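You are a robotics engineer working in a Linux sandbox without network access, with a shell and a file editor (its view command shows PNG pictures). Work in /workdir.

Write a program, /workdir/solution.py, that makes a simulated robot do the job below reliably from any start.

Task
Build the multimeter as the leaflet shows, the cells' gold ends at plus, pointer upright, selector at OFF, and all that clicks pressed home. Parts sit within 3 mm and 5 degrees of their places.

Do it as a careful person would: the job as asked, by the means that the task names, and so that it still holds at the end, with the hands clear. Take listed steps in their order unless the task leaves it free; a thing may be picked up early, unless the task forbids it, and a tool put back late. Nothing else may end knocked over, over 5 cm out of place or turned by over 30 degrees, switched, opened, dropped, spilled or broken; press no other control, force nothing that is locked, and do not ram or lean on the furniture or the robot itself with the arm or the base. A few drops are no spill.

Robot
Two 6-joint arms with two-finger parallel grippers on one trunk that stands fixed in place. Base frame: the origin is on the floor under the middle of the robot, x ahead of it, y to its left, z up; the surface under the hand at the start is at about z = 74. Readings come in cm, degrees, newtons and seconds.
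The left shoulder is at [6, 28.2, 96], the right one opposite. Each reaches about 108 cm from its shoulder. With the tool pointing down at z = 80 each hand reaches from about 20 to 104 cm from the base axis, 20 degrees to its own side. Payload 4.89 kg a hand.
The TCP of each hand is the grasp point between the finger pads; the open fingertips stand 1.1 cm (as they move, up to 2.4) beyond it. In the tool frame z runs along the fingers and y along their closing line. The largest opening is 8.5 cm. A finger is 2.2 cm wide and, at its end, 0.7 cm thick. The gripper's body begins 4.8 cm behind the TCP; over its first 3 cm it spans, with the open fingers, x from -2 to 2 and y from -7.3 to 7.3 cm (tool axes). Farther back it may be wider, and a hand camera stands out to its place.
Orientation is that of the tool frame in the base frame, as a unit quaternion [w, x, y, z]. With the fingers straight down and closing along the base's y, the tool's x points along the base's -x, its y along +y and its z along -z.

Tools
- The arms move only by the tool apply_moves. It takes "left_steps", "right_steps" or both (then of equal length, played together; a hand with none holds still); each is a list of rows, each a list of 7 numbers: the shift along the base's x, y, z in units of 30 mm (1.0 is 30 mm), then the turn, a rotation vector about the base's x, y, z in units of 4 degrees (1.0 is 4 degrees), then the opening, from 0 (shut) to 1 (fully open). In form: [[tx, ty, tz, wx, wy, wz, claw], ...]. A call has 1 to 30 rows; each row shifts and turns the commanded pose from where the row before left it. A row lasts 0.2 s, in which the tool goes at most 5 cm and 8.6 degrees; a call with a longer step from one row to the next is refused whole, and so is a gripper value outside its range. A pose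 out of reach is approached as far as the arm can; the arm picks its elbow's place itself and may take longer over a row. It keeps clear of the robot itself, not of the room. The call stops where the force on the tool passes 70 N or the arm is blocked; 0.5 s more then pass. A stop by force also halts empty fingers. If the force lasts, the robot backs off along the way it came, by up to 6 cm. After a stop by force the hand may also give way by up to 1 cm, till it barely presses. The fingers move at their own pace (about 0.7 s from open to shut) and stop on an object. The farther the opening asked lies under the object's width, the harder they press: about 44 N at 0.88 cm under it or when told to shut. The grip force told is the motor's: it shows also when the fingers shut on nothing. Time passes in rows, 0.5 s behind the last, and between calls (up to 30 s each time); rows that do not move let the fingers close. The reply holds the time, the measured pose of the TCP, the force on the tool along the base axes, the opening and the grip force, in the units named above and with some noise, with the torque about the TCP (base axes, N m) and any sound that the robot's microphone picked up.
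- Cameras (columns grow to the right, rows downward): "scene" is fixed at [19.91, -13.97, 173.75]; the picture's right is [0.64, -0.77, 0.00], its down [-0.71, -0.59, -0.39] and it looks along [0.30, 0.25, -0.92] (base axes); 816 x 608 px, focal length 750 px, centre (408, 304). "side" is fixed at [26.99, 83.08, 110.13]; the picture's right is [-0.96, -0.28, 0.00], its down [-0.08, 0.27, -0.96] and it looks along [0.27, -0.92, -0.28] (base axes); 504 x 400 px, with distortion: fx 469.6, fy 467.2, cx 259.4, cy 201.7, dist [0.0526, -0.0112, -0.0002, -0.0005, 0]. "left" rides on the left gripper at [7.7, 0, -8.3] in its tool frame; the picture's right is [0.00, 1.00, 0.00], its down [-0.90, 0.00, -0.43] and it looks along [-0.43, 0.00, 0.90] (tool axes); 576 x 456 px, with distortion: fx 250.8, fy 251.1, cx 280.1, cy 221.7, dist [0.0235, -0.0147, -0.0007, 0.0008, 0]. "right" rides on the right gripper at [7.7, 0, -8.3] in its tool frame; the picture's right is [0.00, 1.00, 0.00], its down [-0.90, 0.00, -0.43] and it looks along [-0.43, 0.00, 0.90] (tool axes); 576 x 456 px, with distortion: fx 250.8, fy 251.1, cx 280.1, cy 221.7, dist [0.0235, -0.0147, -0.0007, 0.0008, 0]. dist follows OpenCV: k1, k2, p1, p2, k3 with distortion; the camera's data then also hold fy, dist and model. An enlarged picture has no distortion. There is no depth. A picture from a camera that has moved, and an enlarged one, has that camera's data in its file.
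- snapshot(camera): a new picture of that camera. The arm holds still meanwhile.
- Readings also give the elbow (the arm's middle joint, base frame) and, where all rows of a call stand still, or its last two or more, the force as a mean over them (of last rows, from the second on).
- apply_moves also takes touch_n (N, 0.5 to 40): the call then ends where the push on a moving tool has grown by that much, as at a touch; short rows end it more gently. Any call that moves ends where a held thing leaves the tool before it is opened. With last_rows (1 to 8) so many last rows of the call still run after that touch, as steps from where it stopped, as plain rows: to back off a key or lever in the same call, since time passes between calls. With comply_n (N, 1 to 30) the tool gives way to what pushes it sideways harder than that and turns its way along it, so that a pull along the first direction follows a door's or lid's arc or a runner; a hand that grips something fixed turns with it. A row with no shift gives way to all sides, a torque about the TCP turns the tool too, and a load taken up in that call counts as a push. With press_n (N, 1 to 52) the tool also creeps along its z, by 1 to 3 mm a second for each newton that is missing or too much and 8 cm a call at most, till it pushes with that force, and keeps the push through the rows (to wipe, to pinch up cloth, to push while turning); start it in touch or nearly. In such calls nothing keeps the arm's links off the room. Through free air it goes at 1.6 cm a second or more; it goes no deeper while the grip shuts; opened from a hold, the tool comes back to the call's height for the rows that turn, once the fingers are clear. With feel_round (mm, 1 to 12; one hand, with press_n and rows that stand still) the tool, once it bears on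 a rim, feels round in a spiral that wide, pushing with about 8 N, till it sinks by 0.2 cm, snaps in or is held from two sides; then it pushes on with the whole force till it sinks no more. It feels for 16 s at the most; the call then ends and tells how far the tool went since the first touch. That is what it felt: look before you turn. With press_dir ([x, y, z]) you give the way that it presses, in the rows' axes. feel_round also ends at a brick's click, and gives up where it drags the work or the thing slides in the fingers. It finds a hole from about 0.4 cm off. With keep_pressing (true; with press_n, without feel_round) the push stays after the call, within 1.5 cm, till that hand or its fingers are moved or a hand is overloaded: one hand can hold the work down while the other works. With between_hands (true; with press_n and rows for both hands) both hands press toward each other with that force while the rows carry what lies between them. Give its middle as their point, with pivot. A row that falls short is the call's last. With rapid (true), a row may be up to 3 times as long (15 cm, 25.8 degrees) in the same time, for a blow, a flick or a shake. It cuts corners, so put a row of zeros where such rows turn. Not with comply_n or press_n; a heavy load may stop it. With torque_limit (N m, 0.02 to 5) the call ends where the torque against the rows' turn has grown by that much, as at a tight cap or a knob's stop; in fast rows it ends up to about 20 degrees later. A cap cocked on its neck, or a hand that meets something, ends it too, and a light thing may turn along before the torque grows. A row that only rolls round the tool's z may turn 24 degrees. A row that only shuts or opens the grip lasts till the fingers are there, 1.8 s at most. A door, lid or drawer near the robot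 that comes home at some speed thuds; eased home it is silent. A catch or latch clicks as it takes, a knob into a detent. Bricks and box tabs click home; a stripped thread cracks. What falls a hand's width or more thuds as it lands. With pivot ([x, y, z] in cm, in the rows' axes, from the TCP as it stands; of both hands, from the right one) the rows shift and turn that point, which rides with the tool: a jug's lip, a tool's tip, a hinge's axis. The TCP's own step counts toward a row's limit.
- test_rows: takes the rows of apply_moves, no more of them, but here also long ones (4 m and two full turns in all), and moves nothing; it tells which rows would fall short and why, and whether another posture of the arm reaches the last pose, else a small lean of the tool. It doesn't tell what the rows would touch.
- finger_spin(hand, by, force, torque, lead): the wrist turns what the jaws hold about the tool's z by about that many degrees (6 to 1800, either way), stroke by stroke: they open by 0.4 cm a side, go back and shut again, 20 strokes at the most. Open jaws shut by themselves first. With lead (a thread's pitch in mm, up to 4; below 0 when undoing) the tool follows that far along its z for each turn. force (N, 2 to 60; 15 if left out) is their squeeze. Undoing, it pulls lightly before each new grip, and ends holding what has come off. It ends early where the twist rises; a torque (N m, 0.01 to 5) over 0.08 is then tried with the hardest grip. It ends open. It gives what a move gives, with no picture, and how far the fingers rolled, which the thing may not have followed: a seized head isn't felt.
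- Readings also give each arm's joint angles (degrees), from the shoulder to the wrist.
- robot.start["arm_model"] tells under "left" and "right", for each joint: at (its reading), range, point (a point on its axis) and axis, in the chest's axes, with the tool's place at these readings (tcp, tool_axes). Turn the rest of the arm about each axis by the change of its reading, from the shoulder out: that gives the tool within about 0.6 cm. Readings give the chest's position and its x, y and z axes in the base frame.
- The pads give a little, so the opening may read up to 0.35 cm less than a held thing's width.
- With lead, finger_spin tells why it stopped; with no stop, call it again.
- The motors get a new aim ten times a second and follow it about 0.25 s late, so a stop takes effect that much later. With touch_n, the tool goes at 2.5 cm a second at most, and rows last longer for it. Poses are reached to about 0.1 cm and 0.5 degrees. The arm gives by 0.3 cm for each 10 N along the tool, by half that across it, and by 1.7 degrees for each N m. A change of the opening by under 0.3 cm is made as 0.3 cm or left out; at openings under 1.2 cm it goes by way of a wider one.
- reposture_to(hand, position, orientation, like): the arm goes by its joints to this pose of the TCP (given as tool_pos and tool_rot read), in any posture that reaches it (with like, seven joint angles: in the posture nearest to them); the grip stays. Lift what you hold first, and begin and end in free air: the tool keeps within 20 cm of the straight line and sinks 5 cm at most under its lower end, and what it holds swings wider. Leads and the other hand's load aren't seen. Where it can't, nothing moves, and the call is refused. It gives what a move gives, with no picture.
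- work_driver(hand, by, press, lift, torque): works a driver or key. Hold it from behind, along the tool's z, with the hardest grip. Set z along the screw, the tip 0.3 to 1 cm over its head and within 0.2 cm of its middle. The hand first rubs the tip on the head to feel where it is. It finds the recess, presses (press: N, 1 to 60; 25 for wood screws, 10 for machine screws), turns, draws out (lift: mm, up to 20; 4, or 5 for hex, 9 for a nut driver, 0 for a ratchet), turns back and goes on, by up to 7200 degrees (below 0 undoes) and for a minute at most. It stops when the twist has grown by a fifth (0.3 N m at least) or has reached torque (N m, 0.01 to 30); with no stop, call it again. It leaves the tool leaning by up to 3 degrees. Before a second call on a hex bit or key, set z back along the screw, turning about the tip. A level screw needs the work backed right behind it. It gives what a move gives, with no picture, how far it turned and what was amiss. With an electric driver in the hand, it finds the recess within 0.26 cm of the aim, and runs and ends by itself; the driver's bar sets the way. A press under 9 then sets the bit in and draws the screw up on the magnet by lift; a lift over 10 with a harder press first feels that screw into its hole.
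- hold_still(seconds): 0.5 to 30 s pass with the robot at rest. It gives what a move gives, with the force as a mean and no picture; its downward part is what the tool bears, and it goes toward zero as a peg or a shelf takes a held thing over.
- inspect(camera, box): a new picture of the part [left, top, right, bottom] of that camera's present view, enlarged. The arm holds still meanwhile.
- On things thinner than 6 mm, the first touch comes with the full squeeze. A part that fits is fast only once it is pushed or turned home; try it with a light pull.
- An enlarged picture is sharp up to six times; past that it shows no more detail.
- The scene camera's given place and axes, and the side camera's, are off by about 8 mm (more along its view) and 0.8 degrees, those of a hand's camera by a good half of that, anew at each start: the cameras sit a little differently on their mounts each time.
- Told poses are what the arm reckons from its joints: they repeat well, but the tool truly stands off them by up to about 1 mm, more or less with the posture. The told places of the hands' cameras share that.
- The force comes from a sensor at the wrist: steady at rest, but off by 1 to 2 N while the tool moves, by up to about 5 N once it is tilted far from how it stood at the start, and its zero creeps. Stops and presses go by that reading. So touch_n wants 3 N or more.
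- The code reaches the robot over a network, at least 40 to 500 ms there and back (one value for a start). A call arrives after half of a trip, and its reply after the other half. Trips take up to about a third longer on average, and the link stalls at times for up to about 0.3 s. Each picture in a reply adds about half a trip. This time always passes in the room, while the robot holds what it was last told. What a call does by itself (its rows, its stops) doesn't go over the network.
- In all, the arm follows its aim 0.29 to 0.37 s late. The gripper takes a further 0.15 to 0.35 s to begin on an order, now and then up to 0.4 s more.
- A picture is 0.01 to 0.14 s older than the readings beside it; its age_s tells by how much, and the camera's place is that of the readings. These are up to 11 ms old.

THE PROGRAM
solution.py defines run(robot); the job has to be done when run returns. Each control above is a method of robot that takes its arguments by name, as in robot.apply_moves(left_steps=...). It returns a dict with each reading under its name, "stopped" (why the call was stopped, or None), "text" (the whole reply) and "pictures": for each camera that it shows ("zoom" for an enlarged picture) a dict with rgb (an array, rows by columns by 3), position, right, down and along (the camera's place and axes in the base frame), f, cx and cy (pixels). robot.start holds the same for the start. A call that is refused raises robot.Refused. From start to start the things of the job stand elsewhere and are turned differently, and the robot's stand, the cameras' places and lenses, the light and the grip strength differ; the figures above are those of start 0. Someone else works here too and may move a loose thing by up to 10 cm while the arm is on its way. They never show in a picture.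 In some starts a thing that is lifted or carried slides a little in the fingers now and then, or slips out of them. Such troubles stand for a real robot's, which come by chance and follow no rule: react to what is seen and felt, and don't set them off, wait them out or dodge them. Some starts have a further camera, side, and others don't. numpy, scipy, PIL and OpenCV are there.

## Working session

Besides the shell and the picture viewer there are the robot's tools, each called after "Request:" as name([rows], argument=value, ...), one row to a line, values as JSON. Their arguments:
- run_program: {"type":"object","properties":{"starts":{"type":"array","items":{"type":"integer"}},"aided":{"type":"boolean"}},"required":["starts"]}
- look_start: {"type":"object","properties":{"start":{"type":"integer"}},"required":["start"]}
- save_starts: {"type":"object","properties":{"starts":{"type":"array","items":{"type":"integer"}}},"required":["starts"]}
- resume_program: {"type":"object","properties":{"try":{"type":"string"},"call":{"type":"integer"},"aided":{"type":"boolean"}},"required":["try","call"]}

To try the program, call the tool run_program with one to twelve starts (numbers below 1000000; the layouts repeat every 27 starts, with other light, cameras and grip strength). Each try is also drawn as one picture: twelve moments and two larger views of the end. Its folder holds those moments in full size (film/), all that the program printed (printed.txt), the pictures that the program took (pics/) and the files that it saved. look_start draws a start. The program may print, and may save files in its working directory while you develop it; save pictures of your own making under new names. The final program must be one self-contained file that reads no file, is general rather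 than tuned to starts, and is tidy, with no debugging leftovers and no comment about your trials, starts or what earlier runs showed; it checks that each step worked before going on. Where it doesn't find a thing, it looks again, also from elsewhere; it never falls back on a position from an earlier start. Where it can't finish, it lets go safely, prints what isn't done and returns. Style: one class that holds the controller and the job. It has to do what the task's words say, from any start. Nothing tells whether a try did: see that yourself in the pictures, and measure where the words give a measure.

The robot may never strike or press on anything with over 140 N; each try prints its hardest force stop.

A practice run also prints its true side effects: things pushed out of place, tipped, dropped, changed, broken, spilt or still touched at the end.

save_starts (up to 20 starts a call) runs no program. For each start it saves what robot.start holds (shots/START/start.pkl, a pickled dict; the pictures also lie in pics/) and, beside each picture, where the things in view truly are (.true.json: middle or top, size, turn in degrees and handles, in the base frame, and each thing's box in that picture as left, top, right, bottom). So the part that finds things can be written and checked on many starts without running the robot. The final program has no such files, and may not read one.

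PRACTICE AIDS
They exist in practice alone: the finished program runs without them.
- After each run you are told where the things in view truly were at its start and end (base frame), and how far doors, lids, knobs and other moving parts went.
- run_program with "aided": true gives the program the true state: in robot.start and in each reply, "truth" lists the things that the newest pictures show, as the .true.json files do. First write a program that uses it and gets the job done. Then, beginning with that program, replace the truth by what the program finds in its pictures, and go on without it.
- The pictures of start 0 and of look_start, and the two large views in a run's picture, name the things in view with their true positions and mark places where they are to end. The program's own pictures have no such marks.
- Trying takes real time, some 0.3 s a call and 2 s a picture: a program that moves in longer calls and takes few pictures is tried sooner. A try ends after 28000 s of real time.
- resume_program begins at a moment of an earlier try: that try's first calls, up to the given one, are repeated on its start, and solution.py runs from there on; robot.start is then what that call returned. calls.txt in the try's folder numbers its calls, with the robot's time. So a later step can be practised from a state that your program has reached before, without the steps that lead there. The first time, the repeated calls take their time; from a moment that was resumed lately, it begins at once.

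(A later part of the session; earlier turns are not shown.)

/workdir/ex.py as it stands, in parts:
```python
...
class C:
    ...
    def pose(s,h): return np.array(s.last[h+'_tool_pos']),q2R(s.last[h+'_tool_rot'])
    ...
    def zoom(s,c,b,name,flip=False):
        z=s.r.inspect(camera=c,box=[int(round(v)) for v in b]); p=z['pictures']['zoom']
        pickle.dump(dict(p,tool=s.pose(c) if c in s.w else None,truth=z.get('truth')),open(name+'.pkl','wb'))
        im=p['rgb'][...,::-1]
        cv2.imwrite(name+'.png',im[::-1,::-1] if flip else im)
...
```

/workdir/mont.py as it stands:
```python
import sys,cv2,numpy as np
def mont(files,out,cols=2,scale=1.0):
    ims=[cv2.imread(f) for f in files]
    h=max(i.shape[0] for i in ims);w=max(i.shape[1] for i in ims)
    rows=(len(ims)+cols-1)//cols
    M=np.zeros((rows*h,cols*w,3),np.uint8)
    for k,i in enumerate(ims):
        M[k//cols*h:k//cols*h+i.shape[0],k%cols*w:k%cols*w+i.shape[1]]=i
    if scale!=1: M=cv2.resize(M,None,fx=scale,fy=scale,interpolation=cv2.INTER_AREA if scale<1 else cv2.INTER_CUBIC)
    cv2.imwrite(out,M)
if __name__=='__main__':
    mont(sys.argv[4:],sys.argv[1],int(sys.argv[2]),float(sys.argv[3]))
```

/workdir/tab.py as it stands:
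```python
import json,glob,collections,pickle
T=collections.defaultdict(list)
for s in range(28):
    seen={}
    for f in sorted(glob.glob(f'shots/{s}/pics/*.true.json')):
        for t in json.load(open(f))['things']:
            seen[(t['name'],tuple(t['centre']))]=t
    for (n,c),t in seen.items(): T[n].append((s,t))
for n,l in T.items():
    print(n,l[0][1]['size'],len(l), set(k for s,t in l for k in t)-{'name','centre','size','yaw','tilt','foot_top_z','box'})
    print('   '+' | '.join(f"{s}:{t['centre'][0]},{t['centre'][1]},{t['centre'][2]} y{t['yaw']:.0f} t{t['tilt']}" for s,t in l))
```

Request:
run_program(starts=[4])

```text
start 4: the program ran to its end; ended at 64 s after 60 calls; force stops 0; side effects: none; picture: runs/008_start4/film.png
truly, at the start (base frame, cm): meter case middle [49.1, -1.0, 76.3], turned -90.0 degrees; block battery middle [45.1, 12.1, 76.2], turned 87.0 degrees; switch rotor middle [56.8, -26.9, 75.5], turned -10.0 degrees; scale plate middle [51.8, 24.5, 76.3], turned -90.0 degrees; round cell middle [30.3, 17.7, 75.6], turned 157.0 degrees; round cell middle [31.4, 15.4, 75.8], turned -2.0 degrees; battery cover middle [58.6, 15.0, 77.0], turned -95.0 degrees; range board middle [44.4, 24.5, 77.8], turned -90.0 degrees; meter fuse middle [31.0, 2.6, 75.2], turned 96.0 degrees; buzzer middle [45.2, -25.4, 75.6], turned 69.0 degrees; zero trimmer middle [27.9, -29.4, 74.7], turned 136.0 degrees; range panel middle [48.1, -16.0, 76.5], turned -93.0 degrees; range selector middle [51.8, -26.8, 75.9], turned -156.0 degrees; zero wheel middle [31.0, -5.3, 75.6], turned 129.0 degrees; red jack middle [34.6, -30.8, 75.6], turned -159.0 degrees; black jack middle [61.3, -31.3, 75.6], turned 179.0 degrees
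truly, at the end (base frame, cm): meter case middle [49.1, -1.0, 76.3], turned -90.0 degrees; block battery middle [45.1, 12.1, 76.2], turned 87.0 degrees; switch rotor middle [56.8, -26.9, 75.5], turned -10.0 degrees; scale plate middle [51.8, 24.5, 76.3], turned -90.0 degrees; round cell middle [30.3, 17.7, 75.6], turned 157.0 degrees; round cell middle [31.4, 15.4, 75.8], turned -2.0 degrees; battery cover middle [58.6, 15.0, 77.0], turned -95.0 degrees; range board middle [44.4, 24.5, 77.8], turned -90.0 degrees; meter fuse middle [31.0, 2.6, 75.2], turned 96.0 degrees; buzzer middle [45.2, -25.4, 75.6], turned 69.0 degrees; zero trimmer middle [27.9, -29.4, 74.7], turned 136.0 degrees; range panel middle [48.1, -16.0, 76.5], turned -93.0 degrees; range selector middle [51.8, -26.8, 75.9], turned -156.0 degrees; zero wheel middle [31.0, -5.3, 75.6], turned 129.0 degrees; red jack middle [34.6, -30.8, 75.6], turned -159.0 degrees; black jack middle [61.3, -31.3, 75.6], turned 179.0 degrees
1 8.53 [39.96, -14.99, 91.98] [0.0, 0.0, 1.0, -0.001] 0.1
0.6 5.12 [40.03, -14.96, 91.99] [0.0, 0.0, 1.0, -0.001] 0.0
0.3 2.52 [40.0, -15.09, 91.99] [-0.003, 0.0, 1.0, 0.003] 0.1
0.16 1.32 [40.0, -14.92, 91.97] [0.003, 0.0, 1.0, 0.003] 0.0
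0 0.0 [39.99, -15.08, 92.07] [0.0, 0.0, 1.0, -0.001] 39.0
t: 29.2
left_tool_pos: [40.01, 8.05, 99.0]
left_tool_rot: [0.374, 0.599, 0.599, -0.378]
left_contact_force: [-2.2, 1.4, -0.2]
left_wrist_torque: [-0.08, -0.17, 0.23]
left_width: 8.53
left_finger_force: 0.0
left_joint angles: [-2.1, -5.1, 0.0, 140.6, 130.7, 25.9, -95.0]
left_elbow: [2.31, 41.2, 138.3]
right_tool_pos: [39.97, -15.08, 92.08]
right_tool_rot: [0.0, 0.0, 1.0, -0.001]
right_contact_force: [-0.5, 0.2, 1.2]
right_wrist_torque: [-0.02, -0.07, -0.01]
right_width: 0.0
right_finger_force: 38.7
right_joint angles: [20.4, -1.4, 0.0, 125.9, 124.5, 90.1, 20.4]
right_elbow: [4.8, -41.69, 138.51]
left joints allow a turn about the tool's z of: [80.0, -270.0]
chest position: [-0.04, 0.02, 96.01]
chest axes: [[1.0, 0.0, 0.0002], [0.0, 1.0, 0.0], [-0.0002, 0.0, 1.0]]
0 0.0 [40.01, -14.94, 92.0] [0.0, 0.0, 1.0, -0.001]
0.16 1.4 [40.01, -14.94, 91.99] [0.0, 0.0, 1.0, -0.001]
0.5 4.28 [40.01, -15.11, 91.97] [0.0, 0.0, 1.0, -0.001]
1 8.53 [40.03, -14.99, 91.98] [0.0, 0.0, 1.0, -0.001]
0 0.0 [40.02, -14.99, 91.98] [0.0, 0.708, -0.706, -0.001]
0.16 1.4 [40.02, -14.99, 91.98] [0.001, 0.708, -0.706, -0.001]
0.5 4.28 [40.0, -14.98, 92.07] [-0.001, -0.705, 0.71, 0.001]
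1 8.53 [39.99, -15.03, 91.98] [0.002, 0.708, -0.706, 0.003]
t: 63.5
left_tool_pos: [40.01, 8.05, 98.98]
left_tool_rot: [0.374, 0.598, 0.599, -0.379]
left_contact_force: [-2.0, 1.5, -0.1]
left_wrist_torque: [-0.09, -0.16, 0.2]
left_width: 8.53
left_finger_force: 0.0
left_joint angles: [-2.1, -5.0, 0.0, 140.7, 130.7, 25.8, -95.1]
left_elbow: [2.31, 41.2, 138.3]
right_tool_pos: [39.98, -15.03, 91.98]
right_tool_rot: [0.001, 0.001, 1.0, -0.002]
right_contact_force: [-0.3, 0.4, 0.9]
right_wrist_torque: [-0.06, -0.05, -0.01]
right_width: 0.0
right_finger_force: 40.1
right_joint angles: [20.6, -1.3, 0.0, 126.0, 124.7, 90.2, 20.7]
right_elbow: [4.81, -41.68, 138.5]
right joints allow a turn about the tool's z of: [150.0, -190.0]
chest position: [-0.02, 0.02, 96.01]
chest axes: [[1.0, 0.0, 0.0], [0.0, 1.0, 0.0], [0.0, 0.0, 1.0]]
```

```bash
cd /workdir; R=runs/008_start4; python3 mont.py v/a.png 4 0.75 $R/{fa100,fa0,fl100,fr100,fl60,fr60,fl30,fr30,fl16,fl0}.png;  python3 mont.py v/b.png 4 0.75 $R/s{a,b,c,d}0.png $R/s{a,b,c,d}16.png $R/s{a,b,c,d}100.png
```

```text
(no output)
```

View /workdir/v/a.png

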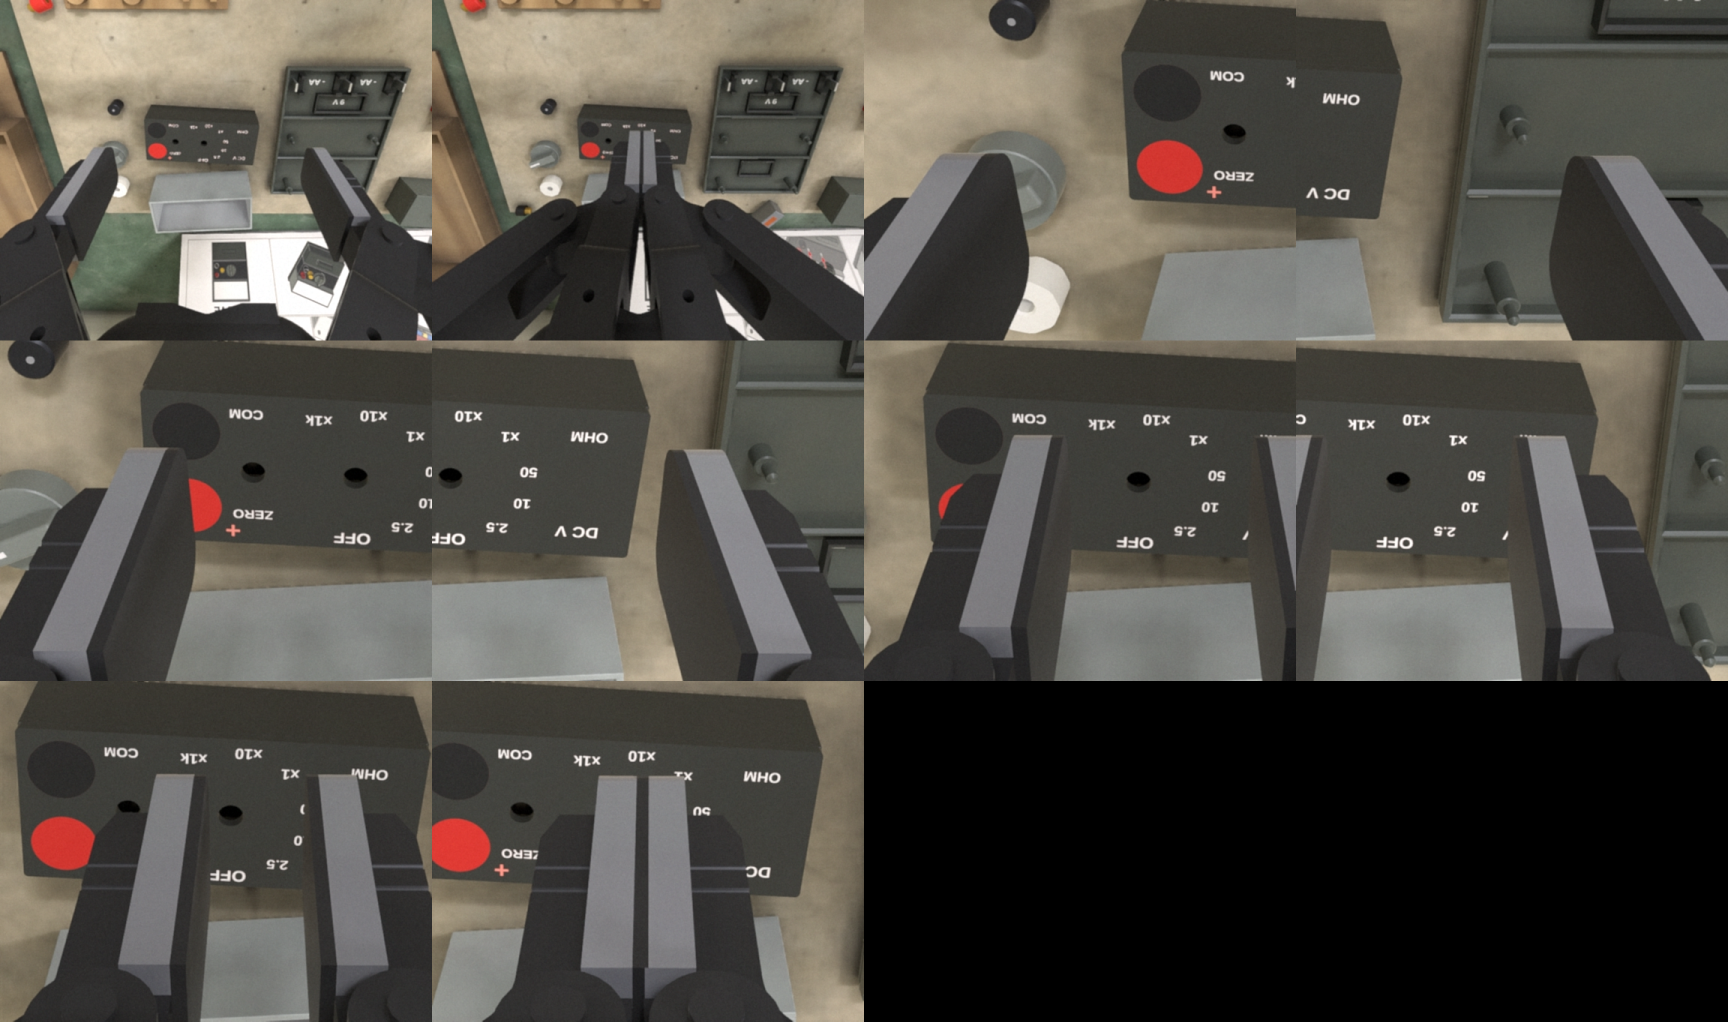

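View /workdir/v/b.png

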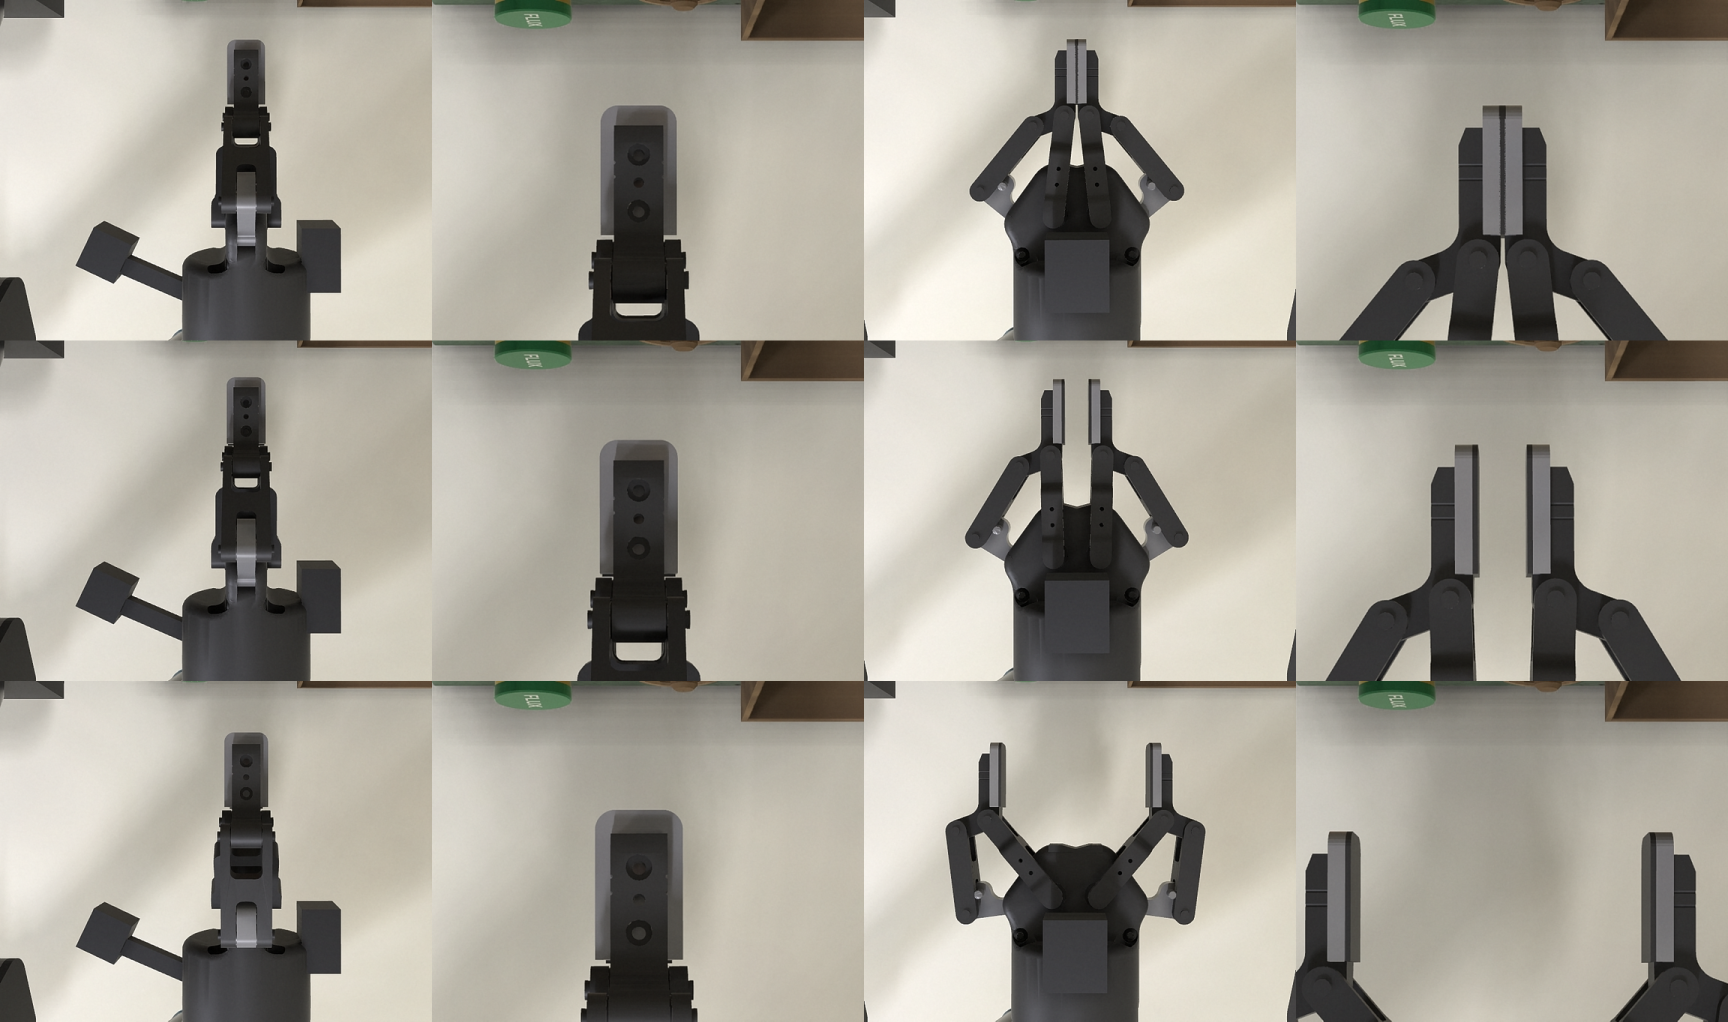

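```bash
cd /workdir; cat >> ex.py <<'E'
    def go2(s,T,step=4,**k):
        n=1;dd={}
        for h,(p,R) in T.items():
            p0,R0=s.pose(h); d=np.array(p)-p0; rv=np.degrees(Rot.from_matrix(R@R0.T).as_rotvec()); dd[h]=(d,rv)
            n=int(min(30,max(n,np.ceil(np.linalg.norm(d)/step),np.ceil(np.linalg.norm(rv)/8))))
        s.last=s.r.apply_moves(**{h+'_steps':[list(d/3/n)+list(rv/4/n)+[s.w[h]]]*n for h,(d,rv) in dd.items()},**k)
        if s.last['stopped']: print('stopped',s.last['stopped'])
E
sed -i "s/truth=z.get('truth'))/truth=z.get('truth'),hand=c,width=s.last.get(c+'_width'))/" ex.py
cat ex.py > solution.py; cat >> solution.py <<'E'
def run(robot):
    c=C(robot)
    T={t['name']:t['centre'] for t in robot.start['truth']}
    x0,y0=T['scale plate'][0]-2.7,T['scale plate'][1]-25.5
    c.go2({'left':([42,22,118],D),'right':([42,-22,118],D)})
    for h in c.w: c.zoom(h,[60,0,500,340],'over_'+h)
    for i,(x,yl,yr) in enumerate(((-15,24,-24),(5,24,-24),(5,0,-42),(-15,42,0))):
        c.go2({'left':([x0+x+6,y0+yl,100],D),'right':([x0+x+6,y0+yr,100],D)})
        for h,y in (('left',yl),('right',yr)):
            if abs(y)<40: c.zoom(h,[148,0,412,208],'g%d_%s'%(i,h))
    c.go2({'left':([x0-16,y0+20,92],D),'right':([x0-16,y0-20,92],D)})
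    for w in (1,.3):
        c.w={'left':w,'right':w}
        c.go2({'left':([x0-16,y0+20,92],D),'right':([x0-16,y0-20,92],D)}); c.last=robot.hold_still(seconds=0.6)
        for h in c.w: c.zoom(h,[140,215,420,390] if w==1 else [205,225,355,343],'f%d_%s'%(w*100,h))
E
```

```text
(no output)
```

Request:
run_program(starts=[0,1,2], aided=true)

```text
start 0: the program ran to its end; ended at 23 s after 22 calls; force stops 0; side effects: none; picture: runs/009_start0/film.png
truly, at the start (base frame, cm): meter case middle [59.1, 4.0, 76.3], turned -90.0 degrees; block battery middle [50.9, 17.9, 76.2], turned -133.0 degrees; switch rotor middle [53.3, -15.5, 75.5], turned 114.0 degrees; scale plate middle [61.8, 29.5, 76.3], turned -90.0 degrees; round cell middle [45.1, 29.0, 76.5], turned -90.0 degrees; round cell middle [41.0, 22.5, 75.6], turned -67.0 degrees; battery cover middle [68.6, 20.0, 77.0], turned -95.0 degrees; range board middle [54.4, 29.5, 77.8], turned -90.0 degrees; meter fuse middle [42.4, -22.9, 75.6], turned 98.0 degrees; buzzer middle [64.1, -29.9, 74.7], turned 0.0 degrees; zero trimmer middle [39.8, -18.1, 75.6], turned -169.0 degrees; range panel middle [41.6, 5.2, 76.5], turned 167.0 degrees; range selector middle [48.5, -9.3, 75.9], turned -89.0 degrees; zero wheel middle [54.3, -5.2, 75.6], turned 36.0 degrees; red jack middle [48.7, -13.1, 75.6], turned -5.0 degrees; black jack middle [47.6, -32.9, 74.7], turned -178.0 degrees
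truly, at the end (base frame, cm): meter case middle [59.1, 4.0, 76.3], turned -90.0 degrees; block battery middle [50.9, 17.9, 76.2], turned -133.0 degrees; switch rotor middle [53.3, -15.5, 75.5], turned 114.0 degrees; scale plate middle [61.8, 29.5, 76.3], turned -90.0 degrees; round cell middle [45.1, 29.0, 76.5], turned -90.0 degrees; round cell middle [41.0, 22.5, 75.6], turned -67.0 degrees; battery cover middle [68.6, 20.0, 77.0], turned -95.0 degrees; range board middle [54.4, 29.5, 77.8], turned -90.0 degrees; meter fuse middle [42.4, -22.9, 75.6], turned 98.0 degrees; buzzer middle [64.1, -29.9, 74.7], turned 0.0 degrees; zero trimmer middle [39.8, -18.1, 75.6], turned -169.0 degrees; range panel middle [41.6, 5.2, 76.5], turned 167.0 degrees; range selector middle [48.5, -9.3, 75.9], turned -89.0 degrees; zero wheel middle [54.3, -5.2, 75.6], turned 36.0 degrees; red jack middle [48.7, -13.1, 75.6], turned -5.0 degrees; black jack middle [47.6, -32.9, 74.7], turned -178.0 degrees

start 1: the program ran to its end; ended at 23 s after 22 calls; force stops 0; side effects: none; picture: runs/009_start1/film.png
truly, at the start (base frame, cm): meter case middle [44.1, -6.0, 76.3], turned -90.0 degrees; block battery middle [36.7, 9.8, 76.2], turned -122.0 degrees; switch rotor middle [56.8, -11.5, 75.5], turned -82.0 degrees; scale plate middle [46.8, 19.5, 76.3], turned -90.0 degrees; round cell middle [27.3, 24.2, 75.6], turned 173.0 degrees; round cell middle [30.1, 10.0, 76.5], turned -90.0 degrees; battery cover middle [53.6, 10.0, 77.0], turned -95.0 degrees; range board middle [39.4, 19.5, 77.8], turned -90.0 degrees; meter fuse middle [27.5, -24.4, 75.6], turned 129.0 degrees; buzzer middle [26.5, -7.4, 75.6], turned 116.0 degrees; zero trimmer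 middle [23.8, -24.8, 75.0], turned 144.0 degrees; range panel middle [43.1, -21.0, 76.5], turned -93.0 degrees; range selector middle [35.2, -36.7, 75.9], turned -70.0 degrees; zero wheel middle [28.4, -14.7, 75.6], turned -115.0 degrees; red jack middle [31.4, -32.2, 75.6], turned 31.0 degrees; black jack middle [31.7, -24.4, 75.6], turned 82.0 degrees
truly, at the end (base frame, cm): meter case middle [44.1, -6.0, 76.3], turned -90.0 degrees; block battery middle [36.7, 9.8, 76.2], turned -122.0 degrees; switch rotor middle [56.8, -11.5, 75.5], turned -82.0 degrees; scale plate middle [46.8, 19.5, 76.3], turned -90.0 degrees; round cell middle [27.3, 24.2, 75.6], turned 173.0 degrees; round cell middle [30.1, 10.0, 76.5], turned -90.0 degrees; battery cover middle [53.6, 10.0, 77.0], turned -95.0 degrees; range board middle [39.4, 19.5, 77.8], turned -90.0 degrees; meter fuse middle [27.5, -24.4, 75.6], turned 129.0 degrees; buzzer middle [26.5, -7.4, 75.6], turned 116.0 degrees; zero trimmer middle [23.8, -24.8, 75.0], turned 144.0 degrees; range panel middle [43.1, -21.0, 76.5], turned -93.0 degrees; range selector middle [35.2, -36.7, 75.9], turned -70.0 degrees; zero wheel middle [28.4, -14.7, 75.6], turned -115.0 degrees; red jack middle [31.4, -32.2, 75.6], turned 31.0 degrees; black jack middle [31.7, -24.4, 75.6], turned 82.0 degrees

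start 2: the program ran to its end; ended at 31 s after 22 calls; force stops 0; side effects: none; picture: runs/009_start2/film.png
truly, at the start (base frame, cm): meter case middle [58.5, 0.4, 76.3], turned -88.0 degrees; block battery middle [55.5, 16.5, 76.2], turned 112.0 degrees; switch rotor middle [71.4, -5.3, 75.5], turned -173.0 degrees; scale plate middle [60.1, 26.0, 76.3], turned -88.0 degrees; round cell middle [40.0, 18.9, 75.6], turned -70.0 degrees; round cell middle [42.7, 11.0, 75.8], turned -95.0 degrees; battery cover middle [66.6, 14.4, 77.0], turned -8.0 degrees; range board middle [52.7, 25.7, 77.8], turned -88.0 degrees; meter fuse middle [45.3, -8.0, 75.2], turned 53.0 degrees; buzzer middle [61.0, -9.0, 75.6], turned 1.0 degrees; zero trimmer middle [44.9, 0.3, 75.6], turned -175.0 degrees; range panel middle [55.2, -15.3, 76.5], turned 180.0 degrees; range selector middle [52.1, -25.5, 75.9], turned 127.0 degrees; zero wheel middle [39.0, -27.2, 74.7], turned 45.0 degrees; red jack middle [57.1, -30.7, 75.6], turned 42.0 degrees; black jack middle [70.4, -26.8, 75.6], turned -132.0 degrees
truly, at the end (base frame, cm): meter case middle [58.5, 0.4, 76.3], turned -88.0 degrees; block battery middle [55.5, 16.5, 76.2], turned 112.0 degrees; switch rotor middle [71.4, -5.3, 75.5], turned -173.0 degrees; scale plate middle [60.1, 26.0, 76.3], turned -88.0 degrees; round cell middle [40.0, 18.9, 75.6], turned -70.0 degrees; round cell middle [42.7, 11.0, 75.8], turned -95.0 degrees; battery cover middle [66.6, 14.4, 77.0], turned -8.0 degrees; range board middle [52.7, 25.7, 77.8], turned -88.0 degrees; meter fuse middle [45.3, -8.0, 75.2], turned 53.0 degrees; buzzer middle [61.0, -9.0, 75.6], turned 1.0 degrees; zero trimmer middle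 [44.9, 0.3, 75.6], turned -175.0 degrees; range panel middle [55.2, -15.3, 76.5], turned 180.0 degrees; range selector middle [52.1, -25.5, 75.9], turned 127.0 degrees; zero wheel middle [39.0, -27.2, 74.7], turned 45.0 degrees; red jack middle [57.1, -30.7, 75.6], turned 42.0 degrees; black jack middle [70.4, -26.8, 75.6], turned -132.0 degrees
```

```bash
cd /workdir; ls runs; R=$(ls -d runs/*_start0 | tail -1); python3 mont.py v/a.png 3 1 $R/{g0_right,g3_right,g0_left,g1_right,g2_left,g1_left,over_right,over_left,f100_left}.png
```

```text
003_start4
004_start4
005_start4
006_start4
007_start23
008_start4
009_start0
009_start1
009_start2
```

View /workdir/v/a.png

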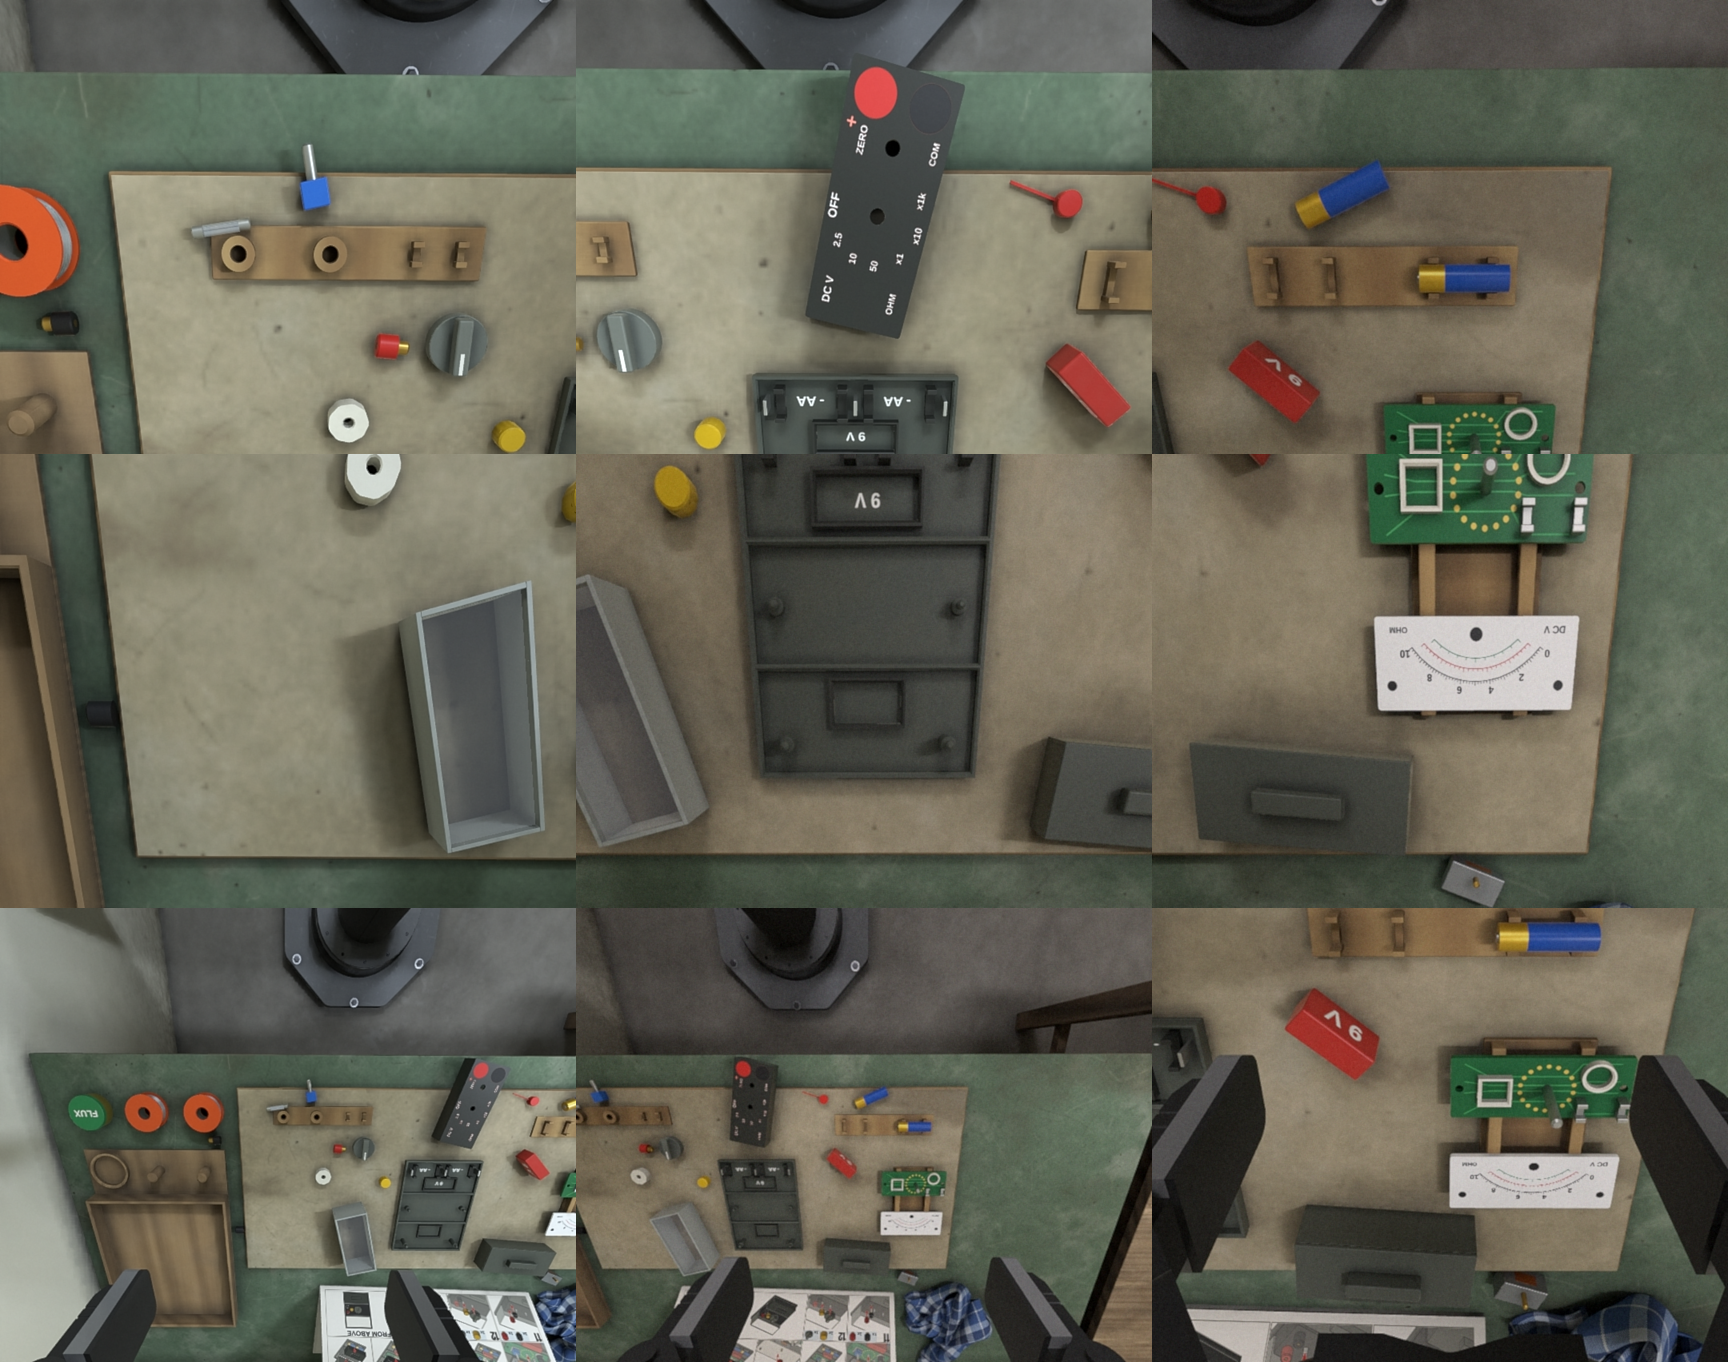

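```bash
cd /workdir
sed -i "s/((-15,24,-24),(5,24,-24),(5,0,-42),(-15,42,0))/((-13,24,-24),(4,24,-24),(4,0,-42),(-13,42,0))/" solution.py
```

```text
(no output)
```

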